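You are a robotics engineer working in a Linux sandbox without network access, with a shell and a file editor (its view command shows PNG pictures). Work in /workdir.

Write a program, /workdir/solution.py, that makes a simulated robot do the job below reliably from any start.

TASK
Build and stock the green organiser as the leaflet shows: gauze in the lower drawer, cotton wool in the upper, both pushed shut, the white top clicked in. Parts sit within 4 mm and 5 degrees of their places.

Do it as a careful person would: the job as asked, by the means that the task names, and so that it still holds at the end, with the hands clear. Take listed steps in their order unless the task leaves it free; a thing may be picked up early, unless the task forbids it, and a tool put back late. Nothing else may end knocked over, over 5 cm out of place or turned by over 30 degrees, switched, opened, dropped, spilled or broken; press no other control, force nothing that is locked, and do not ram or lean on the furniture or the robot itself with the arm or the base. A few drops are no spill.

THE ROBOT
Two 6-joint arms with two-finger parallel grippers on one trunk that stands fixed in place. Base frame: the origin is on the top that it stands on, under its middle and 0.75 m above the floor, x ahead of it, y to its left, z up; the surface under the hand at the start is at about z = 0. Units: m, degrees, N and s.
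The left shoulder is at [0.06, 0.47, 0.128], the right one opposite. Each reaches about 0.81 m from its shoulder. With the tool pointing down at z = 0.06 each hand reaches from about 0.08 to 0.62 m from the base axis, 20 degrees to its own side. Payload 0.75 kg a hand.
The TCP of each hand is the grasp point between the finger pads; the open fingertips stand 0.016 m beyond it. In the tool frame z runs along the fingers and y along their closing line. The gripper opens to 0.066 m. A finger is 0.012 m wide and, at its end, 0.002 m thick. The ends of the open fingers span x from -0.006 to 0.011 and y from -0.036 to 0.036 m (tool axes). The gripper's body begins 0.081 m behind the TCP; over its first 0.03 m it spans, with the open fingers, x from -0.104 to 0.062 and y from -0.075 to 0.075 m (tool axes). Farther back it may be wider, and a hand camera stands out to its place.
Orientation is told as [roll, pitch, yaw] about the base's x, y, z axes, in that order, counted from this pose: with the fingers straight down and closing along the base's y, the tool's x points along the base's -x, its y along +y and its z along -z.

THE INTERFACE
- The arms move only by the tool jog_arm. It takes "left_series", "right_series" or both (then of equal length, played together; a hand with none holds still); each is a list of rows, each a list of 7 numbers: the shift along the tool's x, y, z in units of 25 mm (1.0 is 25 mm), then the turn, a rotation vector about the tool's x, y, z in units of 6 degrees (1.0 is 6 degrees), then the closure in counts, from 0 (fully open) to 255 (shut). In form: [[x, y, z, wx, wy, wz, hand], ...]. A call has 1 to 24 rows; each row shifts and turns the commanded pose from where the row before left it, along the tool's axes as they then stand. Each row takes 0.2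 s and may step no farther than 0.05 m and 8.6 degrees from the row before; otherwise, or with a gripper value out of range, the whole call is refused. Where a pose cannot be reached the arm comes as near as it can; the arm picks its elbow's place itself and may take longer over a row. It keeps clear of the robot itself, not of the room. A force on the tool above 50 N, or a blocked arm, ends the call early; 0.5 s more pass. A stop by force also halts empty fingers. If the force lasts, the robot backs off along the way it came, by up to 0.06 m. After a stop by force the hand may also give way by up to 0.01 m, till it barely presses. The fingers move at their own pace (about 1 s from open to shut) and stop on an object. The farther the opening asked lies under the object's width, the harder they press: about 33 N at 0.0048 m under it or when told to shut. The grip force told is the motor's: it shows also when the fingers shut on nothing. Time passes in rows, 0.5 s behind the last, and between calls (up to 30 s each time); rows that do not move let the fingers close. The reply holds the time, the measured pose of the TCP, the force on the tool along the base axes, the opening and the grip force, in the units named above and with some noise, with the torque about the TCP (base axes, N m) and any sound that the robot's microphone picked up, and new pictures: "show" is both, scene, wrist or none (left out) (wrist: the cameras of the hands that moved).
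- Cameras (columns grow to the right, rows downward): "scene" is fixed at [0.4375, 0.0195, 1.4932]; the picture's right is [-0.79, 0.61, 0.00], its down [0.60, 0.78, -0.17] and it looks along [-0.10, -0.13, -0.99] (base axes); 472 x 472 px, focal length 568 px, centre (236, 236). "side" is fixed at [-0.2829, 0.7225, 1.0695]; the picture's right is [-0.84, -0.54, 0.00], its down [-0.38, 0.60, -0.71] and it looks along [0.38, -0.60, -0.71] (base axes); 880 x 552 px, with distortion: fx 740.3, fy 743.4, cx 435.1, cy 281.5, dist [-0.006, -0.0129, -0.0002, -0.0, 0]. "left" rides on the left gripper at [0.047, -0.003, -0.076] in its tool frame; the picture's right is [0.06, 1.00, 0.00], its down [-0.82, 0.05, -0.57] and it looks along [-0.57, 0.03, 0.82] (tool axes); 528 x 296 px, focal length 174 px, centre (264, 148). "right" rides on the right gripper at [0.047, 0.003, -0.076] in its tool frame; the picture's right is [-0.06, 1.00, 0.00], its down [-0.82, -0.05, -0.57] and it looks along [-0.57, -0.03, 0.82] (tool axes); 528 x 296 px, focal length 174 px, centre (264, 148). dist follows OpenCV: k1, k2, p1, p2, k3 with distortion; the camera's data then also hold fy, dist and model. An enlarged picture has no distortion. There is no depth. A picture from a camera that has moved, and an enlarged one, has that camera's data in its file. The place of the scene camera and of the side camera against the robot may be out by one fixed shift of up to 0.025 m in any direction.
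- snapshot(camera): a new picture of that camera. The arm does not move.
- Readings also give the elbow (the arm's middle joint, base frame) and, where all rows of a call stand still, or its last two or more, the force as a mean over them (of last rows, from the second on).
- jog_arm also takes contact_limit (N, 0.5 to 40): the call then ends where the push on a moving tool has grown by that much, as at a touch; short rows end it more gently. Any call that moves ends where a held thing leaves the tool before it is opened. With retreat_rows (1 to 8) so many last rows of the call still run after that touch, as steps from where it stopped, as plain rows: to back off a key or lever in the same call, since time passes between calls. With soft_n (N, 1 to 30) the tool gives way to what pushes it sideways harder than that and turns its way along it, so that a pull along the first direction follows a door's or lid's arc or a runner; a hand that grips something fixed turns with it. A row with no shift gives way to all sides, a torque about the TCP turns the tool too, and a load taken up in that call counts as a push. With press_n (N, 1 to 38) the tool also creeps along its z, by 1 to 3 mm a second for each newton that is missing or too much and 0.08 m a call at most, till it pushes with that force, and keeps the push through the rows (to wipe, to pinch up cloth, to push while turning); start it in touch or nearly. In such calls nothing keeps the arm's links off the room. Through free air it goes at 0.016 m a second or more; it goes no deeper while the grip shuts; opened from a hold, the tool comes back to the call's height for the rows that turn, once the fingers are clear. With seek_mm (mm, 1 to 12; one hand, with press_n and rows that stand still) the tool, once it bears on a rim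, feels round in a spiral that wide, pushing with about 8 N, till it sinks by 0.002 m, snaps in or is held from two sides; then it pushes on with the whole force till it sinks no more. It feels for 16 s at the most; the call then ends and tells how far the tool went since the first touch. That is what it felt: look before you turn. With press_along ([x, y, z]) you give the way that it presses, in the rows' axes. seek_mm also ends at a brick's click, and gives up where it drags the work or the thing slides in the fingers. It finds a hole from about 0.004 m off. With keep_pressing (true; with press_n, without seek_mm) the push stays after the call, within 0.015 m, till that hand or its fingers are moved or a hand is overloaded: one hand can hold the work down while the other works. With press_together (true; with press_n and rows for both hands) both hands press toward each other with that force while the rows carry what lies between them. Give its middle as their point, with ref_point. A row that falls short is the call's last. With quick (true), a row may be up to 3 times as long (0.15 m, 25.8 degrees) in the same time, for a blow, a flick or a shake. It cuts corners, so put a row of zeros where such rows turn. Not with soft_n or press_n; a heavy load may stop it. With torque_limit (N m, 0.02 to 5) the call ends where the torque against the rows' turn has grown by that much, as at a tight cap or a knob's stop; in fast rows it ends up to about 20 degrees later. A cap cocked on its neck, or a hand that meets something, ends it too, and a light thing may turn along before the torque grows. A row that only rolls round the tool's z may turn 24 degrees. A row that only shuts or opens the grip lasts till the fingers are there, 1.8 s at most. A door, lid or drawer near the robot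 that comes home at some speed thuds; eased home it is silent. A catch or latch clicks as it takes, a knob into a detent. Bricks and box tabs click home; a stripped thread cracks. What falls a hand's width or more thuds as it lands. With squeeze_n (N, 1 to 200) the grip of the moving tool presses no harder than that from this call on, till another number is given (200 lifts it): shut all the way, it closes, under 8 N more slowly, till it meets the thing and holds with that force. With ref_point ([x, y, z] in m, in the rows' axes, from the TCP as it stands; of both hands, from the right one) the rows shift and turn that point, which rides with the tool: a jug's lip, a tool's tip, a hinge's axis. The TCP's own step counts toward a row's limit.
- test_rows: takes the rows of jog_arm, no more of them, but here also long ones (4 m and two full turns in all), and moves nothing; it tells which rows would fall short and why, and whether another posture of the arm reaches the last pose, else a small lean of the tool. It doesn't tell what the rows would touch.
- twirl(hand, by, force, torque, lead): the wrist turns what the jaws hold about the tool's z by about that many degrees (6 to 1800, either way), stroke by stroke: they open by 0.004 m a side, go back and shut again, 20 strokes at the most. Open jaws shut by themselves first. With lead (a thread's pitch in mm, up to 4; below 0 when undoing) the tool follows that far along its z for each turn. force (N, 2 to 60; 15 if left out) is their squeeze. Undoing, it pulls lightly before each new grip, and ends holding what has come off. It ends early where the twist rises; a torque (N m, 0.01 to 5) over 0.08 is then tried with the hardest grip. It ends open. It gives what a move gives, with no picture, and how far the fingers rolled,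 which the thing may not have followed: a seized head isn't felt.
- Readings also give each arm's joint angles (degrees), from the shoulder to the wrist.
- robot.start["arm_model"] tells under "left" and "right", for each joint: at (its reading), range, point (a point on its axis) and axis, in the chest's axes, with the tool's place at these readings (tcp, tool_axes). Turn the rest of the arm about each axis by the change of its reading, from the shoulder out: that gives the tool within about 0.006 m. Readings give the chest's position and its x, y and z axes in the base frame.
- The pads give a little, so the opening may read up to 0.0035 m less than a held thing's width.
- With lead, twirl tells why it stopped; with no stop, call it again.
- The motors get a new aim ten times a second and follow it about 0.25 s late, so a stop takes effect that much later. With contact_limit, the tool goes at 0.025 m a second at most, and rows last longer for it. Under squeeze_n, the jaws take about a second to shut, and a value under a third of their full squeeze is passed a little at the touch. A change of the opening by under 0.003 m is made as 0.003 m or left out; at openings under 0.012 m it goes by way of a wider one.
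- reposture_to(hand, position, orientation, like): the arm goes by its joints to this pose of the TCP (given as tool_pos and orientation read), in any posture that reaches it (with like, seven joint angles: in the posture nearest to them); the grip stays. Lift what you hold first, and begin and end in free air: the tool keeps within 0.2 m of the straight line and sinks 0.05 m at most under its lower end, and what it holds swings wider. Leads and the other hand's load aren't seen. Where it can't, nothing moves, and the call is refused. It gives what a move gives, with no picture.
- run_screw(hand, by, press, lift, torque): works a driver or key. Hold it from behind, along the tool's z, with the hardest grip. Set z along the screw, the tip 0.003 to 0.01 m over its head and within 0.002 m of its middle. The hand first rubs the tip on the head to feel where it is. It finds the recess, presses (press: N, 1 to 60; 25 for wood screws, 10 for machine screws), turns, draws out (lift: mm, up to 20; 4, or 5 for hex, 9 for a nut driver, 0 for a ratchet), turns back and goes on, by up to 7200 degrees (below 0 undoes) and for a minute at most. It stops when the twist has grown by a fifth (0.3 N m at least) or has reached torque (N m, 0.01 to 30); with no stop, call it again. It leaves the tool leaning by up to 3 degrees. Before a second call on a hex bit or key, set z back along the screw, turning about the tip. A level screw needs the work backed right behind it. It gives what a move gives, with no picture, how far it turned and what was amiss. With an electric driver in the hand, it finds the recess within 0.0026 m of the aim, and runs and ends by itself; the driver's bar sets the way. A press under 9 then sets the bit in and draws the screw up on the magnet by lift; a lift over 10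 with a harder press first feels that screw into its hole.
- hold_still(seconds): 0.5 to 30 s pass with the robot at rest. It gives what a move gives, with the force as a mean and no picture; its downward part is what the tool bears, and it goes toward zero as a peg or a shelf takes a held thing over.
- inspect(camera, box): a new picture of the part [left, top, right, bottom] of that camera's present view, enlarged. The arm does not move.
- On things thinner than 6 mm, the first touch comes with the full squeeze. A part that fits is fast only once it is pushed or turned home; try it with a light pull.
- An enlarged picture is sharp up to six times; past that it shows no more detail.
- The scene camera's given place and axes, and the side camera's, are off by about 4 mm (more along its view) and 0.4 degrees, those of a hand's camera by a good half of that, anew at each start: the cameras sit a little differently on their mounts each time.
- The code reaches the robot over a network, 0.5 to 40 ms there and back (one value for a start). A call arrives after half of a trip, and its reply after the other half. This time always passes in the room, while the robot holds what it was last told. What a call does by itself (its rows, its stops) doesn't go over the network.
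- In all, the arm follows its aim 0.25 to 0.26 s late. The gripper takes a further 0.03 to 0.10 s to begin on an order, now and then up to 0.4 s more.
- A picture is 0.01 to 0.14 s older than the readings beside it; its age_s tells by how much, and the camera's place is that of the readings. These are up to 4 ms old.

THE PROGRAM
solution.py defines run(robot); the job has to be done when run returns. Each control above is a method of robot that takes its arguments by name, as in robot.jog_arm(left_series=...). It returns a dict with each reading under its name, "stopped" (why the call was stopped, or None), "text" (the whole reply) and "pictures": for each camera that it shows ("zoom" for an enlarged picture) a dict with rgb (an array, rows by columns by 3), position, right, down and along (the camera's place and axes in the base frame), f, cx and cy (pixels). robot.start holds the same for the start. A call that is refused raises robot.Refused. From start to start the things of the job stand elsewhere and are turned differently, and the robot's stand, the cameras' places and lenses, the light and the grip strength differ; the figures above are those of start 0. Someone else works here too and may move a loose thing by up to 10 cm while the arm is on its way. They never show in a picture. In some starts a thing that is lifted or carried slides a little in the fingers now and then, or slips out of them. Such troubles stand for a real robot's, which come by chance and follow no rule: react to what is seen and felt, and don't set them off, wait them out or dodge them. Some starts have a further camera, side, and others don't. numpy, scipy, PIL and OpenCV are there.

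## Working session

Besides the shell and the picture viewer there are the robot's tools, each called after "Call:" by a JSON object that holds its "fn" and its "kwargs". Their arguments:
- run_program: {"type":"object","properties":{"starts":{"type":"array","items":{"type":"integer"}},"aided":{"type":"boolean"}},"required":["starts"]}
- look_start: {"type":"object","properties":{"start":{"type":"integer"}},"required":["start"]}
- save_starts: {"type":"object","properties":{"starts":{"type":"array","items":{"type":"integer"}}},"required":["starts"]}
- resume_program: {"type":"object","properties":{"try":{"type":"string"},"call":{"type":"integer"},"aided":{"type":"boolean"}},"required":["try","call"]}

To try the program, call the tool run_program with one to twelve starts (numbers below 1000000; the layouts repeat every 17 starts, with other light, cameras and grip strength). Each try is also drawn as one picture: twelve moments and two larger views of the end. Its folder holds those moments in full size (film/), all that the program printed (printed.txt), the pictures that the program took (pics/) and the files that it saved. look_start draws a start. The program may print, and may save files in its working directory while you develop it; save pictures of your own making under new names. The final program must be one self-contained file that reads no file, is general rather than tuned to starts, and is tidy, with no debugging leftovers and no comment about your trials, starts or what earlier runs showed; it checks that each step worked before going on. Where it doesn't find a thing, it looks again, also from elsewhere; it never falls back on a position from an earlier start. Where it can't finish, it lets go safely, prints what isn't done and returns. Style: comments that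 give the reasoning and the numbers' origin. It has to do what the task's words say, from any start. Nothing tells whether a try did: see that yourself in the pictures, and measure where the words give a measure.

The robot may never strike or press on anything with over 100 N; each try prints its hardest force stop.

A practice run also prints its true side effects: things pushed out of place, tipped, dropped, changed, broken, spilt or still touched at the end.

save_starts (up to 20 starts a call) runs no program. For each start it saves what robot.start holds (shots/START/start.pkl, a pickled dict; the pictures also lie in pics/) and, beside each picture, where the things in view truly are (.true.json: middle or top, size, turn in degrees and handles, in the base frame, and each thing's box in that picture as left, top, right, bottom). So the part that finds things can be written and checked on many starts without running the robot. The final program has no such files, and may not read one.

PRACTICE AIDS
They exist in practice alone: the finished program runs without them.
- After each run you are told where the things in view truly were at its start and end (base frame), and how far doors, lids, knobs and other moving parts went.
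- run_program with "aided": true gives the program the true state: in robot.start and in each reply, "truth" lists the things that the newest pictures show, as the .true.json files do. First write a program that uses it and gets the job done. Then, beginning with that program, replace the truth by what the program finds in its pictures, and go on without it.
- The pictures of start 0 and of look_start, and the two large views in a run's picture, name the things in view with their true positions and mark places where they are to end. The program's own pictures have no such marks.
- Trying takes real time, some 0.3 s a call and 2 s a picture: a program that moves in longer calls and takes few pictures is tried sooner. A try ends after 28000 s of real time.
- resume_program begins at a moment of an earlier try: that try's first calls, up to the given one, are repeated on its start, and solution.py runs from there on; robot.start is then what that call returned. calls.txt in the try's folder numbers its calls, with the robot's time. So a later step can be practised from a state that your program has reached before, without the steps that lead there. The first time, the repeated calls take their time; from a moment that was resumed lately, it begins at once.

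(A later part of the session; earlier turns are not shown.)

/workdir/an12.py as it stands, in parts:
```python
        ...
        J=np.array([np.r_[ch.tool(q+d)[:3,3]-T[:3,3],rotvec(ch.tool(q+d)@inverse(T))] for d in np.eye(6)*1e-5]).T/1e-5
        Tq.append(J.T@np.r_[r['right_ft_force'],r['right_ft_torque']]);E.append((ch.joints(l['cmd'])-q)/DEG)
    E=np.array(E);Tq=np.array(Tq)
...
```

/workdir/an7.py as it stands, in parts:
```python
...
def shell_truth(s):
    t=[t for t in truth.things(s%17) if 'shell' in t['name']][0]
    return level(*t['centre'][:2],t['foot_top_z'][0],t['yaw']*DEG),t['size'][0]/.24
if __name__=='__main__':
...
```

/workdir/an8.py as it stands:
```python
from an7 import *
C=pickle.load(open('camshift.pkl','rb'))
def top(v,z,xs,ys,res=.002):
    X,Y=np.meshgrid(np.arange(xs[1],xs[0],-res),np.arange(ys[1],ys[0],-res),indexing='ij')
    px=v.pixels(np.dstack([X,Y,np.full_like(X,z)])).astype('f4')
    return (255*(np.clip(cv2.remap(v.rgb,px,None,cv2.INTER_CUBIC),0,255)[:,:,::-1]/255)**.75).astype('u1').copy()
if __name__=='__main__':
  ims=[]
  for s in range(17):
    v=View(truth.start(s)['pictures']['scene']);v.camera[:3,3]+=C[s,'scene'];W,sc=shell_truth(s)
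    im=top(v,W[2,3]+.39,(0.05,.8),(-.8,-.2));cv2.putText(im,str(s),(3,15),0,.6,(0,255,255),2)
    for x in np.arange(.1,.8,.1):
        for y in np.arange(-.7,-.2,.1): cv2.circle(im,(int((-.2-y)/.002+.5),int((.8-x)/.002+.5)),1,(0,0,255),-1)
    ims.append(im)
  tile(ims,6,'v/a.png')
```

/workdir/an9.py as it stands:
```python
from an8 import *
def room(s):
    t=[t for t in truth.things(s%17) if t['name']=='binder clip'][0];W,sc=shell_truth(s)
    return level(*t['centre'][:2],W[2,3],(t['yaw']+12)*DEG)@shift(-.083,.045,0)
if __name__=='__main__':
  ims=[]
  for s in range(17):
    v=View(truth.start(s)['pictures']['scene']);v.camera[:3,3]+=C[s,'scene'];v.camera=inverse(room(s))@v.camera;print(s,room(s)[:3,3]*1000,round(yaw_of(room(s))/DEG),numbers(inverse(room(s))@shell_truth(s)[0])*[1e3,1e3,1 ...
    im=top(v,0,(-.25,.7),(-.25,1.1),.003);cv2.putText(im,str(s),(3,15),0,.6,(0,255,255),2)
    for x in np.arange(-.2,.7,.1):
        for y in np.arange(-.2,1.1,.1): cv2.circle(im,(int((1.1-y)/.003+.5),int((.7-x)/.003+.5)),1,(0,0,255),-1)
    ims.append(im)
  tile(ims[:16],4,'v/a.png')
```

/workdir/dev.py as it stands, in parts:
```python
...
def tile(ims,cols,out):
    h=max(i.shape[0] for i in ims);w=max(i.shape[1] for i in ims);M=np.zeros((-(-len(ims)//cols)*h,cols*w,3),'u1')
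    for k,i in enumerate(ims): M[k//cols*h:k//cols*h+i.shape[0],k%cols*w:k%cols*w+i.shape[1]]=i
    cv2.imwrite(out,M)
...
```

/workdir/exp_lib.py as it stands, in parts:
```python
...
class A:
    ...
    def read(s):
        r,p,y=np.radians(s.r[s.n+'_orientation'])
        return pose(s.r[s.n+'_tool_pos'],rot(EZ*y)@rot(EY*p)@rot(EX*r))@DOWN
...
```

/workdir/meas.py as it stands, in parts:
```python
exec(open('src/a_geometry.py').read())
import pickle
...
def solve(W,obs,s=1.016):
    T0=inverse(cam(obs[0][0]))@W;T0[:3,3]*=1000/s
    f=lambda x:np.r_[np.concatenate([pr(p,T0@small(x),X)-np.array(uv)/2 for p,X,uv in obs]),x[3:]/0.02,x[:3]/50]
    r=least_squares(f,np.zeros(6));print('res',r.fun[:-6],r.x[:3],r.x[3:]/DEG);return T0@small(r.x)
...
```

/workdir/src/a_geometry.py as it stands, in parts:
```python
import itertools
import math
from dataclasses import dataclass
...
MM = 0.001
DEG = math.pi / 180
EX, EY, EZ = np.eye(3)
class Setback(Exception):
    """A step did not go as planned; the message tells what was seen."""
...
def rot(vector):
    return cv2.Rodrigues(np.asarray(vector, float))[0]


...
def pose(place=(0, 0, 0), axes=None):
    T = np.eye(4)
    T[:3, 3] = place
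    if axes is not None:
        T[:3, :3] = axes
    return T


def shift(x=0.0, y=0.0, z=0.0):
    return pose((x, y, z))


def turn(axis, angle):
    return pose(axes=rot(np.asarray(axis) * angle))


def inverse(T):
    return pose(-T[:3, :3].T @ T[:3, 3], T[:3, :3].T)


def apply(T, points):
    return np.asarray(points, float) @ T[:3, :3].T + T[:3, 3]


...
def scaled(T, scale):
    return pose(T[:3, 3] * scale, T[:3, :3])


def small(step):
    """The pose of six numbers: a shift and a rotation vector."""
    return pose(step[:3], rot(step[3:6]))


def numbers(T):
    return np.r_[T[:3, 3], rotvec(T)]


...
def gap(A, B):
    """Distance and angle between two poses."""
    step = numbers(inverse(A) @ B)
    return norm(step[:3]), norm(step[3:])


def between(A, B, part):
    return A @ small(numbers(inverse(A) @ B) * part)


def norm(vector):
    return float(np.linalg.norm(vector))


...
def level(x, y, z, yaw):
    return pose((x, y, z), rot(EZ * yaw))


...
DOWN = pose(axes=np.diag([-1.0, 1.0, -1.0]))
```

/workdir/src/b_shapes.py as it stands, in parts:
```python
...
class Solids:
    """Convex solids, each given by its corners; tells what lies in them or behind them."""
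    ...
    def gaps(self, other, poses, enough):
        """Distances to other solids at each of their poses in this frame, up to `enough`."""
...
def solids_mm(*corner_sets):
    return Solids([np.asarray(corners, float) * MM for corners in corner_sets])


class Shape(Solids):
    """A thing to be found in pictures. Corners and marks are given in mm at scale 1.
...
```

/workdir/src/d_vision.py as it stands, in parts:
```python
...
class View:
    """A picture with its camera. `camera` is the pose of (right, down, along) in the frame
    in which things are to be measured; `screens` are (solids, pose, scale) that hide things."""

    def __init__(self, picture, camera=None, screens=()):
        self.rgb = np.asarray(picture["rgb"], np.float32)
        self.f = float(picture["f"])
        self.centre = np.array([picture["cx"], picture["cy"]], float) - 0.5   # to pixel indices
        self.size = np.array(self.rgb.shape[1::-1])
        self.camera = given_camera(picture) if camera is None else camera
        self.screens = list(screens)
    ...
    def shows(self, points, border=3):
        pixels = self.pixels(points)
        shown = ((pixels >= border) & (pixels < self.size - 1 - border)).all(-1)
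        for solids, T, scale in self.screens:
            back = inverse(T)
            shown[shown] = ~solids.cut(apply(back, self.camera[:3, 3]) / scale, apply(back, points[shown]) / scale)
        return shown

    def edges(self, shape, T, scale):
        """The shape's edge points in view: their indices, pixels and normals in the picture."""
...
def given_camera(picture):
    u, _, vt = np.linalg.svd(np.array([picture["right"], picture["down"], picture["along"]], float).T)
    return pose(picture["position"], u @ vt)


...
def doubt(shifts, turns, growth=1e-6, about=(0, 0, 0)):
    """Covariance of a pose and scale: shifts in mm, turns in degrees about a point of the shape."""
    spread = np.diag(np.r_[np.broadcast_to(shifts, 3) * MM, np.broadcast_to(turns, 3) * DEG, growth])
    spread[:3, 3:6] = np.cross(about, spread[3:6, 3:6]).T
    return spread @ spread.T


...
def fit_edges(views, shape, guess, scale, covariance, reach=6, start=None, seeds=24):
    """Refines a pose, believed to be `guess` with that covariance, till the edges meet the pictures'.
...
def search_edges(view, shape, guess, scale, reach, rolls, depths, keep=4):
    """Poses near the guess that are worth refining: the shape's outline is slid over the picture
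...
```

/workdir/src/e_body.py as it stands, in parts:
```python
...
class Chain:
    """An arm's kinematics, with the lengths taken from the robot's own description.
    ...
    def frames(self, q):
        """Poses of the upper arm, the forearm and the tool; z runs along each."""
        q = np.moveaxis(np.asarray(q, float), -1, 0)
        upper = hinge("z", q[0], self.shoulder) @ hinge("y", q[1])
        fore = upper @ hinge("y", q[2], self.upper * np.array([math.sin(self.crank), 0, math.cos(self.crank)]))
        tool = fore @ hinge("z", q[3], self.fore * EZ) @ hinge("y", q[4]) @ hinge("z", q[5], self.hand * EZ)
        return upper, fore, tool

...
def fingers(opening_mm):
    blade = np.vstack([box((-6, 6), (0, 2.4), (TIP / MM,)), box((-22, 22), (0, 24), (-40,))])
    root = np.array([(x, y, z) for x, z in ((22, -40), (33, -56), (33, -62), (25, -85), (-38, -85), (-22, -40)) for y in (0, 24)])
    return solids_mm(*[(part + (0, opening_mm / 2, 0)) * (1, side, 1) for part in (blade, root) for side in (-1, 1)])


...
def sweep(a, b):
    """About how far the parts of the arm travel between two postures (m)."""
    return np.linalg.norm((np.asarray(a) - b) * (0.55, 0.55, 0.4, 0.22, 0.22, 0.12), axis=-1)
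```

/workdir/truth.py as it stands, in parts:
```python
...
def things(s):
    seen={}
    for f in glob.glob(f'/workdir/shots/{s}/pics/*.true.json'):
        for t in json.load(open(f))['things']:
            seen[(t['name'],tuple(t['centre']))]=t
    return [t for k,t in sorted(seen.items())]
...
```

```bash
cd /workdir && python3 - <<'E'
s=open('src/d_vision.py').read()
s=s.replace('''in which things are to be measured; `screens` are (solids, pose, scale) that hide things."""''','''in which things are to be measured; `screens` are the bodies that may hide things."""''')
s=s.replace('''        for solids, T, scale in self.screens:
            back = inverse(T)
            shown[shown] = ~solids.cut(apply(back, self.camera[:3, 3]) / scale, apply(back, points[shown]) / scale)
        return shown
''','''        for body in self.screens:
            back = inverse(body.pose)
            shown[shown] = ~body.solids.cut(apply(back, self.camera[:3, 3]), apply(back, points[shown]), body.berth)
        return shown

    def but(self, **changes):
        other = copy.copy(self)
        other.__dict__.update(changes)
        return other

    def without(self, *bodies):
        return self.but(screens=[body for body in self.screens if body not in bodies])
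''')
open('src/d_vision.py','w').write(s)
s=open('src/a_geometry.py').read()
s=s.replace("import itertools\n","import copy\nimport itertools\n")
open('src/a_geometry.py','w').write(s)
E
cat > src/f_world.py <<'E'


# --------------------------------------------------------------------------------------
# What stands around the arms
# --------------------------------------------------------------------------------------

@dataclass(eq=False)
class Body:
    solids: Solids
    pose: np.ndarray
    berth: float = 0.0            # extra room that it gets because its place is in doubt


class Thing(Body):
    """A part of the kit, where it was last seen."""

    def __init__(self, name, shape, T, scale, berth=0.0):
        super().__init__(Solids([corners * scale for corners in shape.corner_sets]), T, berth)
        self.name, self.shape, self.scale = name, shape, scale

    @property
    def corners(self):
        return apply(self.pose, self.solids.bounds)

    @property
    def centre(self):
        return apply(self.pose, self.solids.middle)

    def at(self, x=0.0, y=0.0, z=0.0):
        """A shift given in the model's mm."""
        return pose(np.array([x, y, z]) * MM * self.scale)


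# The workplace (mm). Its frame lies on the table under the shelf's near front corner, x along the shelf.
LEAFLET = np.array([(x + d, y, z) for y in (-27, 391.5) for x, z in ((358.6, 0), (507.4, 261)) for d in (0, 3)])
SHELF = box((0, 496), (-168, 0), (369, 390))
MAT = box((30, 592), (208.5, 1026), (-0.5, 0))
WORKPLACE = Shape([LEAFLET, SHELF, MAT], "any", spacing=8)
FURNITURE = [solids_mm(SHELF, box((30, 496), (-168, -15), (390, 520))),            # with what stands on it
             solids_mm(LEAFLET), solids_mm(box((425, 585), (405, 680), (0, 110))),  # the finished sample
             solids_mm(box((-300, 620), (-200, -168), (0, 700))), solids_mm(box((580, 620), (-200, 1200), (0, 700)))]
FURNITURE += [solids_mm([(x + d, y, z) for d in (-10, 10) for y, z in ((-168, 227), (-150, 227), (-168, 369), (-30, 369))])
              for x in (71, 402)]                                                   # the shelf's brackets
TABLE = solids_mm(box((-600, 1200), (-1200, 1200), (-200, 0)))
CLUTTER = 135 * MM       # no part of the kit is taller, even standing on a board
E
cat > src/g_arm.py <<'E'


# --------------------------------------------------------------------------------------
# Moving an arm. Postures and poses are the true ones, that is, the readings plus the joints' offsets.
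# --------------------------------------------------------------------------------------

ROW_TIME, MAX_ROWS = 0.2, 24
ROW_UNITS = np.repeat([25 * MM, 6 * DEG], 3)
FULL_OPENING = 66 * MM
FRICTION = np.array([0.12, 0.62, 0.45, 0.03, 0.2, 0.2]) * DEG   # how far each joint trails its aim
ELBOW_STEP = 0.3 * DEG   # the elbow sticks and slips, so it makes no smaller step than this
FREE = 14 * MM           # room kept on the way through open air


@dataclass
class Hand:
    opening: float = FULL_OPENING
    load: Thing = None
    grip: np.ndarray = None       # the load's pose in the tool frame


class Arm:
    def __init__(self, bench, name):
        self.bench, self.name = bench, name
        start = bench.robot.start
        self.chain = Chain(start["arm_model"][name], np.array(start["chest position"]))
        self.hand, self.closure = Hand(), 0
        self.offsets = np.zeros(6)
        self.take_readings(start)
        self.given_mount = inverse(self.read_tool) @ given_camera(start["pictures"][name])
        self.mount = self.given_mount
        self.berth = 15 * MM      # till the offsets are known
        self.forget_command()

    def take_readings(self, reply):
        roll, pitch, yaw = np.radians(reply[self.name + "_orientation"])
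        self.read_tool = pose(reply[self.name + "_tool_pos"], rot(EZ * yaw) @ rot(EY * pitch) @ rot(EX * roll)) @ DOWN
        self.hand.opening = max(reply[self.name + "_gripper_width"], 0.0)
        if self.hand.load:
            self.hand.load.pose = self.tool @ self.hand.grip

    def forget_command(self):
        """At the start and after a stop, the robot's aim is about where the tool is."""
        self.command, self.droop, self.side = self.read_tool, np.zeros(6), np.zeros(6)

    @property
    def joints(self):
        return self.chain.joints(self.read_tool) + self.offsets

    @property
    def tool(self):
        return self.chain.tool(self.joints)

    @property
    def other(self):
        return next(arm for arm in self.bench.arms if arm is not self)

    def strain(self, q):
        return strain(q - self.offsets)

    # ---- room

    def parts(self, postures, hand):
        upper, fore, tool = self.chain.frames(np.atleast_2d(postures))
        parts = [(UPPER_ARM, upper), (FOREARM, fore), (OUTRIGGER, tool), (PALM, tool), (fingers(round(hand.opening / MM)), tool)]
        return parts + ([(hand.load.solids, tool @ hand.grip)] if hand.load else [])

    def bodies(self, postures=None, hand=None, berth=0.0):
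        parts = self.parts(self.joints if postures is None else postures, hand or Hand(self.hand.opening))
        return [Body(solids, T, berth + self.berth) for solids, poses in parts for T in poses]

    def obstacles(self):
        return self.bench.fixtures + self.bench.things + self.other.bodies(berth=6 * MM)

    def clearance(self, postures, hand, obstacles, enough=FREE):
        """For each posture, the least room around the arm and its load, up to `enough`."""
        parts = self.parts(postures, hand)
        least = FOREARM.gaps(OUTRIGGER, np.linalg.inv(parts[1][1]) @ parts[2][1], 1 * MM) + enough - 1 * MM
        for body in obstacles:
            if body is not hand.load:
                back, berth = inverse(body.pose), body.berth + self.berth
                for solids, poses in parts:
                    least = np.minimum(least, body.solids.gaps(solids, back @ poses, enough + berth) - berth)
        return least

    # ---- rows

    def jog(self, rows, **options):
        reply = self.bench.call("jog_arm", **{self.name + "_series": rows}, **options)
        if reply["stopped"] or "press_n" in options:
            self.forget_command()
        return reply

    def follow(self, postures, in_air=True):
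        """One row for each posture. Each joint's aim leads it by its friction and droop."""
        first = here = self.joints
        aim, rows = self.chain.joints(self.command), []
        for q in postures:
            moves = np.abs(q - here) > 0.02 * DEG
            self.side = np.where(moves, np.sign(q - here), self.side)
            aim = np.where(moves, q - self.offsets + self.droop + self.side * FRICTION, aim)
            here = np.where(moves, q, here)
            target = self.chain.tool(aim)
            rows.append([*map(float, numbers(inverse(self.command) @ target) / ROW_UNITS), self.closure])
            self.command = target
        stopped = self.jog(rows)["stopped"]
        if stopped:
            raise Setback(f"the {self.name} arm was stopped ({stopped})")
        if in_air:
            self.droop += 0.7 * np.clip(here - self.joints, -1.5 * DEG, 1.5 * DEG) * (here != first)

    def swing(self, goal):
        """Straight through joint space, easing in and out."""
        start = self.joints
        tools = self.chain.tool(np.linspace(start, goal, 11))
        pace = np.max([np.divide(gap(a, b), (34 * MM, 6 * DEG)) for a, b in zip(tools, tools[1:])]) * 10
        calls = math.ceil(pace / (MAX_ROWS - 3) + 1e-9)
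        for end in np.linspace(start, goal, calls + 1)[1:]:
            rows = np.arange(math.ceil(pace / calls) + 2)
            speed = np.minimum(np.minimum(rows + 1, rows[::-1] + 1), 3)
            self.follow(self.joints + np.outer(np.cumsum(speed) / speed.sum(), end - self.joints))

    def line(self, start, goal, step, turn_step=4 * DEG):
        distance, angle = gap(start, goal)
        count = max(1, math.ceil(max(distance / step, angle / turn_step)))
        return self.chain.joints(np.array([between(start, goal, (k + 1) / count) for k in range(count)]))

    def glide(self, goal, speed=0.06, in_air=True):
        """The tool goes along a straight line."""
        postures = self.line(self.tool, goal, speed * ROW_TIME)
        for part in np.array_split(postures, math.ceil(len(postures) / MAX_ROWS)):
            self.follow(part, in_air)

    def steer(self, goal, points, tolerance, in_air=True):
        """Small corrections till the points (tool frame) are where the goal has them; returns the miss."""
        def misses(q):
            return apply(goal, points) - apply(self.chain.tool(q), points)

        for _ in range(5):
            here, q = self.joints, self.chain.joints(goal)
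            if np.abs(misses(here)).max() < tolerance:
                break
            if abs(q[2] - here[2]) < ELBOW_STEP:   # the other joints make up for it
                rates = np.transpose([misses(q + 1e-4 * axis).ravel() / 1e-4 for axis in np.eye(6)])
                rest = np.delete(rates, 2, 1)
                change = np.linalg.solve(rest.T @ rest + 0.02 ** 2 * np.eye(5), -rest.T @ rates[:, 2])
                q = q + np.insert(change, 2, 1) * (here[2] - q[2])
            self.follow([q], in_air)
        return np.abs(misses(self.joints)).max()

    def set_opening(self, opening, **options):
        self.closure = round(255 * (1 - min(opening / FULL_OPENING, 1)))
        self.jog([[0.0] * 6 + [self.closure]], **options)

    # ---- routes

    def stations(self, count):
        """Random easy postures with the hand above the clutter."""
        random = self.bench.random
        places = random.uniform((0.08, -0.5, CLUTTER + 0.04), (0.5, 0.5, 0.38), (count, 3))
        q = self.chain.joints(np.array([pose(p, rot(np.r_[random.normal(0, 0.35, 2), 0]) @ rot(EZ * random.uniform(-4, 4))) @ DOWN
                                        for p in places]))
        return q[self.strain(q) < 1]

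    def route(self, goal):
        """Postures to swing through; if it can, it leads over the clutter, which may have been moved."""
        start, obstacles = self.joints, self.obstacles()
        ends = list(zip((start, goal), self.clearance([start, goal], self.hand, obstacles)))

        def is_free(a, b):
            q = np.linspace(a, b, 2 + int(sweep(a, b) / (12 * MM)))
            need = np.min([room - 1.5 * MM + 0.1 * sweep(q, end) for end, room in ends], 0).clip(max=FREE - 0.1 * MM)
            return all((self.clearance(q[k::3], self.hand, obstacles) >= need[k::3]).all() for k in range(min(3, len(q))))

        def raised(q):
            lowest = min(apply(poses[0], solids.corners)[:, 2].min() for solids, poses in self.parts(q, self.hand)[2:])
            for rise in np.arange(self.bench.table + CLUTTER + FREE - lowest, 10 * MM, -30 * MM):
                higher = self.chain.joints(shift(z=rise) @ self.chain.tool(q))
                if self.strain(higher) < np.inf and is_free(q, higher):
                    return [q, higher]
            return [q]

        if sweep(start, goal) < 0.1 and is_free(start, goal):
            return [goal]
        out, home = raised(start), raised(goal)
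        if is_free(out[-1], home[-1]):
            return out[1:] + home[::-1]
        stations = np.vstack([self.stations(500), self.bench.random.normal(np.linspace(out[-1], home[-1], 120), 14 * DEG)])
        stations = stations[self.strain(stations) < np.inf]
        stations = stations[self.clearance(stations, self.hand, obstacles) > FREE - 0.1 * MM]
        trees = [[out, out[:1]], [home, home[:1]]]
        for station in sorted(stations, key=lambda q: sweep(q, out[-1]) + sweep(q, home[-1])):
            reached = []
            for routes in trees:
                nearest = sorted(routes, key=lambda route: sweep(route[-1], station) + 0.1 * len(route))[:3]
                reached += itertools.islice((route + [station] for route in nearest if is_free(route[-1], station)), 1)
                routes += [route for route in reached if route[0] is routes[0][0]]
            if len(reached) == 2:
                return reached[0][1:] + reached[1][-2::-1]
        raise Setback(f"no free way for the {self.name} arm")

    def travel(self, goal):
        for q in self.route(goal):
            self.swing(q)

    def travel_to_any(self, postures, reserved=()):
        """Goes to the first of the postures that is free, also of the reserved bodies, and within reach."""
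        obstacles = self.obstacles() + list(reserved)
        free = (q for q in postures if self.clearance(q, self.hand, obstacles)[0] > FREE - 0.1 * MM)
        for q in itertools.islice(free, 3):
            try:
                return self.travel(q)
            except Setback:
                continue
        raise Setback(f"no free place for the {self.name} arm")

    def give_way(self, reserved):
        if self.clearance(self.joints, self.hand, reserved)[0] < FREE - 0.1 * MM:
            roomy = [Body(body.solids, body.pose, body.berth + 40 * MM) for body in reserved]
            self.travel_to_any(sorted(self.stations(600), key=lambda q: sweep(q, self.joints)), roomy)

    def viewpoints(self, target, distances, slants, count=800):
        """Postures that put the target into the upper half of the picture, which the fingers leave clear."""
        random = self.bench.random
        tools = [pose(target) @ turn(EZ, random.uniform(-math.pi, math.pi)) @ turn(EY, random.uniform(*slants) * DEG)
                 @ shift(z=random.uniform(*distances)) @ DOWN @ turn(EZ, random.uniform(-math.pi, math.pi))
                 @ turn(EX, -18 * DEG) @ inverse(self.mount) for _ in range(count)]
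        q = self.chain.joints(np.array(tools))
        return q[self.strain(q) < 1]
E
cat > src/h_bench.py <<'E'


# --------------------------------------------------------------------------------------
# The robot, its cameras and what it knows of the bench
# --------------------------------------------------------------------------------------

class Bench:
    def __init__(self, robot):
        self.robot = robot
        self.random = np.random.default_rng(0)
        self.arms = [Arm(self, "left"), Arm(self, "right")]
        self.lenses = {name: View(robot.start["pictures"][name]) for name in ("scene", "left", "right")}
        self.things, self.fixtures = [], []
        self.shell = None

    @property
    def table(self):
        return self.shell.pose[2, 3]

    def call(self, control, **arguments):
        reply = getattr(self.robot, control)(**arguments)
        for arm in self.arms:
            arm.take_readings(reply)
        return reply

    def furnish(self, workplace, berth):
        self.fixtures = [Body(TABLE, shift(z=self.table)), Body(MAST, pose(), 5 * MM)]
        self.fixtures += [Body(solids, workplace, berth) for solids in FURNITURE]

    def screens(self, eye=None):
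        """What may hide things from an arm's camera, or else from the scene camera."""
        arms = [arm.bodies(berth=3 * MM) for arm in self.arms if arm is not eye]
        own = [Body(fingers(round(eye.hand.opening / MM)), eye.tool, 1 * MM + eye.berth / 5)] if eye else []
        return self.things + [Body(body.solids, body.pose) for body in self.fixtures[1:]] + sum(arms, own)

    def look(self, eye, points=None, margin=0.0):
        """A view from an arm's camera or the scene camera, enlarged to show the points with a margin."""
        name = eye.name if eye else "scene"
        lens = self.lenses[name].but(camera=eye.tool @ eye.mount) if eye else self.lenses[name]
        low, high = np.zeros(2), lens.size
        if points is not None:
            spread = np.concatenate([points + margin * way for way in np.vstack([np.eye(3), -np.eye(3)])])
            pixels = lens.pixels(spread).clip(0, lens.size)
            span = lens.size * max(1 / 6, *(np.ptp(pixels, axis=0) / lens.size))   # sharp up to six times
            low = ((pixels.min(0) + pixels.max(0) - span) / 2).clip(0, lens.size - span)
            high = low + span
        picture = self.robot.inspect(camera=name, box=[round(float(v)) for v in (*low, *high)])["pictures"]["zoom"]
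        if eye:
            eye.read_tool = given_camera(picture) @ inverse(eye.given_mount)   # finer than the readings
        return View(picture, eye.tool @ eye.mount if eye else lens.camera, self.screens(eye))


def locate(views, thing, covariance, reach=0, rolls=(0,), depths=(1,)):
    """Fits a thing near where it is believed to be; with `reach` (px) its outline is searched for first."""
    views = [view.without(thing) for view in views]
    starts = [thing.pose]
    if reach:
        starts += search_edges(views[0], thing.shape, thing.pose, thing.scale, reach, rolls, depths)
    fits = [fit_edges(views[:1], thing.shape, thing.pose, thing.scale, covariance, 6, start) for start in starts]
    best = max(fits, key=lambda fit: fit.support)
    return fit_edges(views, thing.shape, thing.pose, thing.scale, covariance, 4, best.pose)


def adjust(bench, sightings):
    """Finds the joints' offsets, the cameras' mounts and the shell's pose and size that explain all
    sightings of the shell, each given as (arm, joint readings, camera, fit). Returns their misfits."""
    shell = bench.shell

    def unpack(x):
        return (shell.pose @ level(*x[:4]), shell.scale * (1 + x[4]),
                {arm: (v[:6], arm.given_mount @ small(v[6:])) for arm, v in zip(bench.arms, x[5:].reshape(2, 12))})

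    # Beyond the fit's own doubt, the arms' bending is left unexplained, most of it up and down.
    weights = [np.linalg.inv(np.linalg.cholesky((fit.covariance + doubt((0.5, 0.5, 1.2), 0.12))[:6, :6])) for *_, fit in sightings]
    spread = np.r_[0.05, 0.05, 0.05, 0.2, 0.03, np.tile(np.repeat([2 * DEG, 2 * DEG, 3 * MM, 0.4 * DEG], 3), 2)]

    def residuals(x):
        T, scale, arms = unpack(x)
        rows = []
        for (arm, readings, camera, fit), weight in zip(sightings, weights):
            offsets, mount = arms[arm]
            seen = scaled(inverse(camera) @ fit.pose, scale / fit.scale)   # one picture cannot tell size from distance
            rows.append(weight @ numbers(inverse(arm.chain.tool(readings + offsets) @ mount @ seen) @ T))
        return np.concatenate(rows + [x / spread])

    result = least_squares(residuals, np.zeros(len(spread)), x_scale=spread, loss="soft_l1", f_scale=3.0)
    T, scale, arms = unpack(result.x)
    shell.__init__(shell.name, shell.shape, T, scale)
    for arm, (offsets, mount) in arms.items():
        arm.offsets, arm.mount = offsets, mount
    return np.abs(result.fun[:6 * len(sightings)]).reshape(-1, 6).max(1)


def calibrate(bench):
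    """Each arm looks at the shell from postures that differ as much as they can."""
    shell, sightings = bench.shell, []
    blanket = Body(Solids([box((0.1, 0.8), (-0.34, 0.34), (0, CLUTTER))]), shift(z=bench.table))
    bench.fixtures.append(blanket)
    for arm in bench.arms:
        postures = arm.viewpoints(shell.centre, (0.2, 0.32), (0, 42))
        arm.other.give_way([Body(Solids([box((-0.2, 0.2), (-0.2, 0.2), (0, 0.5))]), pose(shell.centre))])
        postures = postures[arm.clearance(postures, arm.hand, arm.obstacles()) > FREE - 0.1 * MM]
        chosen = [min(postures, key=lambda q: sweep(q, arm.joints))]
        while len(chosen) < 7:
            chosen.append(max(postures, key=lambda q: min(norm((q - c) / postures.std(0)) for c in chosen)))
        while chosen:
            chosen.sort(key=lambda q: -sweep(q, arm.joints))
            arm.travel(chosen.pop())
            known = sum(sighting[0] is arm for sighting in sightings)
            view = bench.look(arm, shell.corners, 10 * MM if known > 1 else 40 * MM)
            view.screens = view.screens[-7:]
            fit = locate([view], shell, doubt(20, 5), 60, (-5, 0, 5), (0.92, 0.96, 1, 1.04, 1.08))
            if fit.match > 0.3:
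                sightings.append((arm, arm.joints - arm.offsets, view.camera, fit))
                adjust(bench, sightings)
        arm.berth = 0.0
    bench.fixtures.remove(blanket)
    return sightings
E
cat > mktruth.py <<'E'
from an9 import *
D={}
for s in range(17):
    D[s]=dict(room=room(s).round(5).tolist(),things=[{k:t.get(k) for k in('name','centre','size','yaw','tilt','foot_top_z')} for t in truth.things(s)])
open('dev_truth.py','w').write('TRUTH='+repr(D)+'\n')
for s in range(17): print(s,[t['name'][:14] for t in D[s]['things'] if any(k in t['name'] for k in('divider','drawer','top','bottle','gauze','cotton'))].__len__())
E
python3 mktruth.py
```

```text
0 12
1 11
2 11
3 13
4 13
5 13
6 12
7 12
8 12
9 13
10 13
11 12
12 13
13 13
14 12
15 11
16 11
```

```bash
cd /workdir && df -h . | tail -1; du -sh runs/*; ls runs/009_start1/pics | head -5; ls runs/009_start1 | grep -v png; head -5 runs/009_start1/calls.txt; free -g; nproc
cat > dev_tail.py <<'E'


# ======================= development only =======================
import os, pickle, time, traceback
np.set_printoptions(precision=2, suppress=True, linewidth=200)
U6 = np.array([1e3, 1e3, 1e3, 1 / DEG, 1 / DEG, 1 / DEG])
START = int(os.getcwd().split('start')[-1]) if 'start' in os.getcwd() else 0
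T0 = time.time(); COUNT = [0, 0]; BENCH = []
def say(*a):
    print(f'[{time.time()-T0:4.0f}s c{COUNT[0]}]', *a, flush=True)
def true_things(word, s=None):
    return [t for t in TRUTH[(START if s is None else s) % 17]['things'] if word in t['name']]
def true_shell(s=None):
    t = true_things('shell', s)[0]
    return level(*t['centre'][:2], t['foot_top_z'][0], t['yaw'] * DEG), t['size'][0] / .24
def overlay(name, view, items, S=1.5):
    im = (255 * (np.clip(view.rgb[:, :, ::-1], 0, 255) / 255) ** .7).astype('u1'); im = cv2.resize(im, None, fx=S, fy=S, interpolation=cv2.INTER_CUBIC)
    for k, (thing, T) in enumerate(items):
        for p in view.without(thing).edges(thing.shape, T, thing.scale)[1]:
            cv2.circle(im, tuple(np.round(((p + .5) * S - .5) * 8).astype(int)), 5, [(0, 0, 255), (255, 0, 255), (0, 200, 255)][k % 3], -1, cv2.LINE_AA, 3)
    cv2.imwrite(name + '.jpg', im, [1, 85])
def packed(view):
    return view.but(rgb=cv2.imencode('.png', view.rgb.astype('u1'))[1], smooth=None,
                    screens=[(getattr(b, 'name', ''), b.solids.corner_sets, b.pose, b.berth) for b in view.screens]).__dict__
_locate = locate
def locate(views, thing, covariance, *a, **k):
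    t = time.time(); fit = _locate(views, thing, covariance, *a, **k); COUNT[1] += 1
    say(f'fit {COUNT[1]:03d} {thing.name}: match {fit.match:.2f} sup {fit.support:.0f} d', numbers(inverse(thing.pose) @ fit.pose) * U6, 'sd', np.sqrt(np.diag(fit.covariance))[:6] * U6, f'{time.time()-t:.1f}s')
    for i, v in enumerate(views): overlay(f'f{COUNT[1]:03d}_{i}', v, [(thing, fit.pose)])
    pickle.dump(([packed(v.without(thing)) for v in views], thing.name, thing.pose, thing.scale, covariance, a, k, fit.pose), open(f'f{COUNT[1]:03d}.pkl', 'wb'))
    return fit
class Counting:
    def __init__(s, robot): s.robot = robot; s.start = robot.start; s.Refused = robot.Refused
    def __getattr__(s, n):
        def f(**k):
            r = getattr(s.robot, n)(**k); COUNT[0] += 1; s.last = r
            if r.get('stopped'): say('STOPPED', r['stopped'])
            for key in r:
                if 'sound' in key or 'hear' in key: say('SOUND', key, r[key])
            return r
        return f
MOVES = []
_follow = Arm.follow
def follow(self, postures, *a, **k):
    q0, d0 = self.joints, self.droop.copy()
    try: return _follow(self, postures, *a, **k)
    finally: MOVES.append(dict(call=COUNT[0], arm=self.name, q0=q0, path=np.array(postures), q1=self.joints, aim=self.chain.joints(self.command) + self.offsets, side=self.side.copy(), droop=d0, offsets=self.offsets.copy(), force=self.bench.robot.last[self.name + '_ft_force']))
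Arm.follow = follow
def truth_shell(bench):
    W, sc = true_shell(); room = np.array(TRUTH[START % 17]['room'])
    bench.shell = Thing('shell', SHELL, shift(.01, -.015, .012) @ W, sc * 1.015, .02); bench.things.append(bench.shell)
    bench.furnish(room, .01)
def run(robot):
    try: main(Counting(robot))
    except Exception: traceback.print_exc(file=__import__('sys').stdout)
    pickle.dump(MOVES, open('moves.pkl', 'wb')); say('end'); print('\n' * 3000)
E
cat > mk.sh <<'E'
#!/bin/bash
cd /workdir; cat src/[a-z]_*.py dev_truth.py dev_tail.py ${1:-e.py} > solution.py; python3 -c "import solution"
E
chmod +x mk.sh
cat > e.py <<'E'
def main(robot):
    bench=Bench(robot);truth_shell(bench)
    S=calibrate(bench);say('misfits',adjust(bench,S))
    W,sc=true_shell();say('shell err',numbers(inverse(W)@bench.shell.pose)*U6,bench.shell.scale,sc)
    for a in bench.arms: say(a.name,a.offsets/DEG,numbers(inverse(a.given_mount)@a.mount)*U6)
    say(list(robot.last))
    L,R=bench.arms;sh=bench.shell
    G=sh.pose@sh.at(TRAY_X,-100,170)@DOWN@turn(EZ,math.pi)
    if R.strain(R.chain.joints(G))>1: G=G@turn(EZ,math.pi)
    q=R.chain.joints(G);L.give_way(R.bodies(q));R.travel(q)
    pts=box((-.07,.07),(0,),(.05,));rng=np.random.default_rng(0)
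    for i in range(14):
        H=G@small(rng.normal(0,1,6)*(2,2,2,.7,.7,.7)/U6*(1 if i%2 else .4));c=COUNT[0]
        say('steer',R.steer(H,pts,.3*MM)/MM,COUNT[0]-c);G=H
    for i in range(4):
        for d in(-.012,-.03,.042):
            G=shift(z=d)@G;R.glide(G,.03);say('glide',d,numbers(inverse(G)@R.tool)*U6);c=COUNT[0]
            say('steer',R.steer(G,pts,.3*MM)/MM,COUNT[0]-c)
E
./mk.sh
```

```text
/dev/vda        252G  1.9G   80G   3% /
12M	runs/002_start10
1.4M	runs/003_start2
24M	runs/004_start1
27M	runs/004_start3
4.5M	runs/006_start1
21M	runs/007_start1
69M	runs/008_start1
61M	runs/009_start1
63M	runs/009_start18
000_left.json
000_left.png
000_right.json
000_right.png
000_scene.json
calls.txt
film
fits.pkl
log.pkl
pics
printed.txt
solution.py
1 1.8 s jog_arm
2 3.5 s jog_arm
3 3.5 s snapshot
4 4.6 s jog_arm
5 4.6 s snapshot
               total        used        free      shared  buff/cache   available
Mem:               3           0           3           0           0           3
Swap:              0           0           0
2
```

Call:
{"fn": "run_program", "kwargs": {"starts": [1,3]}}

```text
start 1: the program ran to its end; ended at 207 s after 177 calls; force stops 0; side effects: none; picture: runs/010_start1/film.png
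truly, at the start (base frame, m): green organiser shell middle [0.387, -0.067, 0.049], turned -89.0 degrees; tall long divider middle [0.326, -0.334, 0.04], turned -90.0 degrees; low long divider middle [0.271, -0.334, 0.029], turned -90.0 degrees; tall short divider middle [0.216, -0.402, 0.037], turned -90.0 degrees; low short divider middle [0.215, -0.264, 0.027], turned -90.0 degrees; low short divider middle [0.216, -0.333, 0.027], turned -90.0 degrees; surgical spirit bottle middle [0.277, -0.481, 0.055], turned 156.0 degrees; green drawer middle [0.268, 0.237, 0.027], turned -91.0 degrees; green drawer middle [0.2, 0.066, 0.025], turned 13.0 degrees; gauze pack middle [0.514, 0.144, 0.017], turned -59.0 degrees; folded cotton wool middle [0.446, 0.326, 0.017], turned 2.0 degrees; organiser top middle [0.434, -0.397, 0.015], turned -160.0 degrees; binder clip middle [0.277, -0.483, 0.396], turned -9.0 degrees; binder clip jaw middle [0.276, -0.49, 0.404], turned to -0.0 degrees (shut 0.0, open 40.0); white plastic pouch middle [0.314, 0.447, 0.005]; muscle gel tube middle [0.338, -0.565, 0.443], turned -179.0 degrees
truly, at the end (base frame, m): green organiser shell middle [0.387, -0.067, 0.049], turned -89.0 degrees; tall long divider middle [0.326, -0.334, 0.04], turned -90.0 degrees; low long divider middle [0.271, -0.334, 0.029], turned -90.0 degrees; tall short divider middle [0.216, -0.402, 0.037], turned -90.0 degrees; low short divider middle [0.215, -0.264, 0.027], turned -90.0 degrees; low short divider middle [0.216, -0.333, 0.027], turned -90.0 degrees; surgical spirit bottle middle [0.277, -0.481, 0.055], turned 156.0 degrees; green drawer middle [0.268, 0.237, 0.027], turned -91.0 degrees; green drawer middle [0.2, 0.066, 0.025], turned 13.0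 degrees; gauze pack middle [0.514, 0.144, 0.017], turned -59.0 degrees; folded cotton wool middle [0.446, 0.326, 0.017], turned 2.0 degrees; organiser top middle [0.434, -0.397, 0.015], turned -160.0 degrees; divider board middle [0.331, -0.334, 0.009], turned -90.0 degrees; drawer board middle [0.364, 0.2, 0.003], turned -91.0 degrees; upper organiser drawer middle [0.68, 0.195, 0.061], slid to -0.0 (shut 0.0, open 0.121); white plastic pouch middle [0.314, 0.447, 0.005]
truly, parts that move: binder clip jaw turns from 0 (shut) to 40 (open) degrees: -0 at the start, -0 to -0 on the way, -0 at the end; upper organiser drawer slides from 0 (shut) to 121 (open) mm: -0 at the start, -0 to -0 on the way, -0 at the end; lower organiser drawer slides from 0 (shut) to 121 (open) mm: 1.4 at the start, 1.4 to 1.4 on the way, 1.4 at the end

start 3: the program ran to its end; ended at 194 s after 182 calls; force stops 0; side effects: none; picture: runs/010_start3/film.png
truly, at the start (base frame, m): green organiser shell middle [0.419, -0.051, 0.055], turned -88.0 degrees; tall long divider middle [0.364, -0.351, 0.045], turned -90.0 degrees; low long divider middle [0.301, -0.35, 0.033], turned -91.0 degrees; tall short divider middle [0.239, -0.425, 0.042], turned -91.0 degrees; low short divider middle [0.24, -0.272, 0.031], turned -91.0 degrees; low short divider middle [0.24, -0.348, 0.031], turned -91.0 degrees; surgical spirit bottle middle [0.362, -0.242, 0.07], turned 6.0 degrees; green drawer middle [0.261, 0.222, 0.03], turned 91.0 degrees; green drawer middle [0.206, -0.068, 0.021], turned 9.0 degrees; gauze pack middle [0.501, 0.169, 0.02], turned 59.0 degrees; folded cotton wool middle [0.498, 0.308, 0.022], turned 82.0 degrees; organiser top middle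 [0.482, -0.418, 0.017], turned 154.0 degrees; binder clip middle [0.311, -0.477, 0.396], turned -8.0 degrees; divider board middle [0.368, -0.351, 0.011], turned -91.0 degrees; binder clip jaw middle [0.31, -0.483, 0.404], turned to -0.0 degrees (shut 0.0, open 40.0); drawer board middle [0.375, 0.241, 0.003], turned -87.0 degrees
truly, at the end (base frame, m): green organiser shell middle [0.419, -0.051, 0.055], turned -88.0 degrees; tall long divider middle [0.364, -0.351, 0.045], turned -90.0 degrees; low long divider middle [0.301, -0.35, 0.033], turned -91.0 degrees; tall short divider middle [0.239, -0.425, 0.042], turned -91.0 degrees; low short divider middle [0.24, -0.272, 0.031], turned -91.0 degrees; low short divider middle [0.24, -0.348, 0.031], turned -91.0 degrees; surgical spirit bottle middle [0.362, -0.242, 0.07], turned 6.0 degrees; green drawer middle [0.261, 0.222, 0.03], turned 91.0 degrees; green drawer middle [0.206, -0.068, 0.021], turned 9.0 degrees; gauze pack middle [0.501, 0.169, 0.02], turned 59.0 degrees; folded cotton wool middle [0.498, 0.308, 0.022], turned 82.0 degrees; organiser top middle [0.482, -0.418, 0.017], turned 154.0 degrees; divider board middle [0.368, -0.351, 0.011], turned -91.0 degrees; binder clip middle [0.311, -0.477, 0.396], turned -8.0 degrees; organiser leaflet middle [0.67, -0.249, 0.132], turned -88.0 degrees; binder clip jaw middle [0.31, -0.483, 0.404], turned to -0.0 degrees (shut 0.0, open 40.0)
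truly, parts that move: binder clip jaw turns from 0 (shut) to 40 (open) degrees: -0 at the start, -0 to -0 on the way, -0 at the end; upper organiser drawer slides from 0 (shut) to 127 (open) mm: 0 at the start, 0 to 0 on the way, 0 at the end; lower organiser drawer slides from 0 (shut) to 127 (open) mm: 1.5 at the start, 1.5 to 1.5 on the way, 1.5 at the end
```

```bash
cd /workdir && grep . runs/010_start1/printed.txt; grep . runs/010_start3/printed.txt | head -24
```

```text
[  10s c4] fit 001 shell: match 0.00 sup 0 d [0. 0. 0. 0. 0. 0.] sd [20. 20. 20.  5.  5.  5.] 0.1s
[  12s c6] fit 002 shell: match 0.00 sup 0 d [0. 0. 0. 0. 0. 0.] sd [20. 20. 20.  5.  5.  5.] 0.1s
[  14s c8] fit 003 shell: match 0.00 sup 0 d [0. 0. 0. 0. 0. 0.] sd [20. 20. 20.  5.  5.  5.] 0.1s
[  22s c12] fit 004 shell: match 0.00 sup 0 d [0. 0. 0. 0. 0. 0.] sd [20. 20. 20.  5.  5.  5.] 0.1s
[  25s c14] fit 005 shell: match 0.00 sup 0 d [0. 0. 0. 0. 0. 0.] sd [20. 20. 20.  5.  5.  5.] 0.1s
[  28s c17] fit 006 shell: match 0.00 sup 0 d [0. 0. 0. 0. 0. 0.] sd [20. 20. 20.  5.  5.  5.] 0.1s
[  30s c19] fit 007 shell: match 0.00 sup 0 d [0. 0. 0. 0. 0. 0.] sd [20. 20. 20.  5.  5.  5.] 0.1s
[  40s c25] fit 008 shell: match 0.00 sup 0 d [0. 0. 0. 0. 0. 0.] sd [20. 20. 20.  5.  5.  5.] 0.1s
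[  46s c28] fit 009 shell: match 0.00 sup 0 d [0. 0. 0. 0. 0. 0.] sd [20. 20. 20.  5.  5.  5.] 0.1s
[  49s c30] fit 010 shell: match 0.00 sup 0 d [0. 0. 0. 0. 0. 0.] sd [20. 20. 20.  5.  5.  5.] 0.1s
[  55s c34] fit 011 shell: match 0.00 sup 0 d [0. 0. 0. 0. 0. 0.] sd [20. 20. 20.  5.  5.  5.] 0.1s
[  59s c37] fit 012 shell: match 0.00 sup 0 d [0. 0. 0. 0. 0. 0.] sd [20. 20. 20.  5.  5.  5.] 0.1s
[  67s c41] fit 013 shell: match 0.00 sup 0 d [0. 0. 0. 0. 0. 0.] sd [20. 20. 20.  5.  5.  5.] 0.1s
[  71s c44] fit 014 shell: match 0.00 sup 0 d [0. 0. 0. 0. 0. 0.] sd [20. 20. 20.  5.  5.  5.] 0.1s
[  71s c44] misfits []
[  71s c44] shell err [15.17  9.74 12.    0.    0.    0.  ] 1.0319166666666666 1.0166666666666666
[  71s c44] left [0. 0. 0. 0. 0. 0.] [0. 0. 0. 0. 0. 0.]
[  71s c44] right [0. 0. 0. 0. 0. 0.] [0. 0. 0. 0. 0. 0.]
[  71s c44] ['stopped', 'text', '1.31 times; it has an f, cx and cy of its own', 'pictures']
[  76s c47] steer 0.2957302371858761 1
[  78s c52] steer 1.4252613030915906 5
[  81s c57] steer 0.35429793525276754 5
[  83s c62] steer 1.0345041946033529 5
[  86s c67] steer 1.0495725853595372 5
[  88s c72] steer 1.1199323018495633 5
[  91s c77] steer 0.9030649797452384 5
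[  93s c82] steer 0.5702976979866103 5
[  96s c87] steer 2.8575270049419896 5
[  98s c92] steer 1.2187231547308857 5
[ 101s c97] steer 1.470009662143168 5
[ 103s c102] steer 2.084357598709535 5
[ 106s c107] steer 1.3890996385917953 5
[ 108s c112] steer 1.4152764064314927 5
[ 109s c113] glide -0.012 [ 0.38 -1.19 -0.13 -0.05 -0.1  -0.35]
[ 111s c118] steer 0.5369667359966246 5
[ 112s c119] glide -0.03 [ 0.    0.22 -0.07  0.27 -0.12  0.15]
[ 112s c119] steer 0.21230842554072205 0
[ 114s c120] glide 0.042 [ 0.52 -0.32  0.8  -0.04  0.19 -0.14]
[ 116s c125] steer 0.46699526766241783 5
[ 117s c126] glide -0.012 [-0.83 -0.23 -1.06 -0.23 -0.22  0.04]
[ 119s c131] steer 0.2687954015281879 5
[ 120s c132] glide -0.03 [ 0.79  0.63 -0.78 -0.13 -0.12  0.05]
[ 122s c135] steer 0.24976520198682906 3
[ 123s c136] glide 0.042 [-0.28 -0.38 -2.59  0.17 -0.12  0.05]
[ 125s c141] steer 0.9025560572912261 5
[ 126s c142] glide -0.012 [ 0.68  0.35 -1.08  0.16 -0.01 -0.15]
[ 129s c147] steer 1.367980450584172 5
[ 130s c148] glide -0.03 [ 0.47  0.05 -0.99  0.17 -0.12  0.05]
[ 132s c153] steer 1.1807124406860714 5
[ 134s c154] glide 0.042 [-0.68  0.62  0.17 -0.13 -0.23  0.24]
[ 136s c159] steer 0.8415322924174296 5
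[ 137s c160] glide -0.012 [ 0.34  0.99  0.55 -0.04 -0.01 -0.05]
[ 139s c165] steer 1.2537390347468618 5
[ 140s c166] glide -0.03 [-0.76 -0.2  -1.86 -0.23 -0.23  0.24]
[ 143s c171] steer 0.695673795635593 5
[ 144s c172] glide 0.042 [-0.46  0.49  0.86 -0.04  0.09 -0.04]
[ 147s c177] steer 0.618393519896121 5
[ 147s c177] end
[  10s c6] fit 001 shell: match 0.00 sup 0 d [0. 0. 0. 0. 0. 0.] sd [20. 20. 20.  5.  5.  5.] 0.1s
[  14s c9] fit 002 shell: match 0.00 sup 0 d [0. 0. 0. 0. 0. 0.] sd [20. 20. 20.  5.  5.  5.] 0.1s
[  16s c11] fit 003 shell: match 0.00 sup 0 d [0. 0. 0. 0. 0. 0.] sd [20. 20. 20.  5.  5.  5.] 0.1s
[  18s c13] fit 004 shell: match 0.00 sup 0 d [0. 0. 0. 0. 0. 0.] sd [20. 20. 20.  5.  5.  5.] 0.1s
[  27s c17] fit 005 shell: match 0.00 sup 0 d [0. 0. 0. 0. 0. 0.] sd [20. 20. 20.  5.  5.  5.] 0.1s
[  30s c19] fit 006 shell: match 0.00 sup 0 d [0. 0. 0. 0. 0. 0.] sd [20. 20. 20.  5.  5.  5.] 0.1s
[  33s c22] fit 007 shell: match 0.00 sup 0 d [0. 0. 0. 0. 0. 0.] sd [20. 20. 20.  5.  5.  5.] 0.1s
[  40s c27] fit 008 shell: match 0.00 sup 0 d [0. 0. 0. 0. 0. 0.] sd [20. 20. 20.  5.  5.  5.] 0.1s
[  42s c29] fit 009 shell: match 0.00 sup 0 d [0. 0. 0. 0. 0. 0.] sd [20. 20. 20.  5.  5.  5.] 0.1s
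[  46s c32] fit 010 shell: match 0.00 sup 0 d [0. 0. 0. 0. 0. 0.] sd [20. 20. 20.  5.  5.  5.] 0.1s
[  48s c34] fit 011 shell: match 0.00 sup 0 d [0. 0. 0. 0. 0. 0.] sd [20. 20. 20.  5.  5.  5.] 0.1s
[  50s c36] fit 012 shell: match 0.00 sup 0 d [0. 0. 0. 0. 0. 0.] sd [20. 20. 20.  5.  5.  5.] 0.1s
[  56s c39] fit 013 shell: match 0.00 sup 0 d [0. 0. 0. 0. 0. 0.] sd [20. 20. 20.  5.  5.  5.] 0.1s
[  60s c42] fit 014 shell: match 0.00 sup 0 d [0. 0. 0. 0. 0. 0.] sd [20. 20. 20.  5.  5.  5.] 0.1s
[  60s c42] misfits []
[  60s c42] shell err [15.34  9.47 12.    0.    0.    0.  ] 1.1503333333333334 1.1333333333333335
[  60s c42] left [0. 0. 0. 0. 0. 0.] [0. 0. 0. 0. 0. 0.]
[  60s c42] right [0. 0. 0. 0. 0. 0.] [0. 0. 0. 0. 0. 0.]
[  60s c42] ['stopped', 'text', '1.36 times; it has an f, cx and cy of its own', 'pictures']
[  66s c48] steer 0.8629576238580183 5
[  68s c53] steer 1.075576693676722 5
[  70s c58] steer 0.21950530321049322 5
[  73s c63] steer 0.6546686954279624 5
[  75s c68] steer 0.755628743346809 5
```

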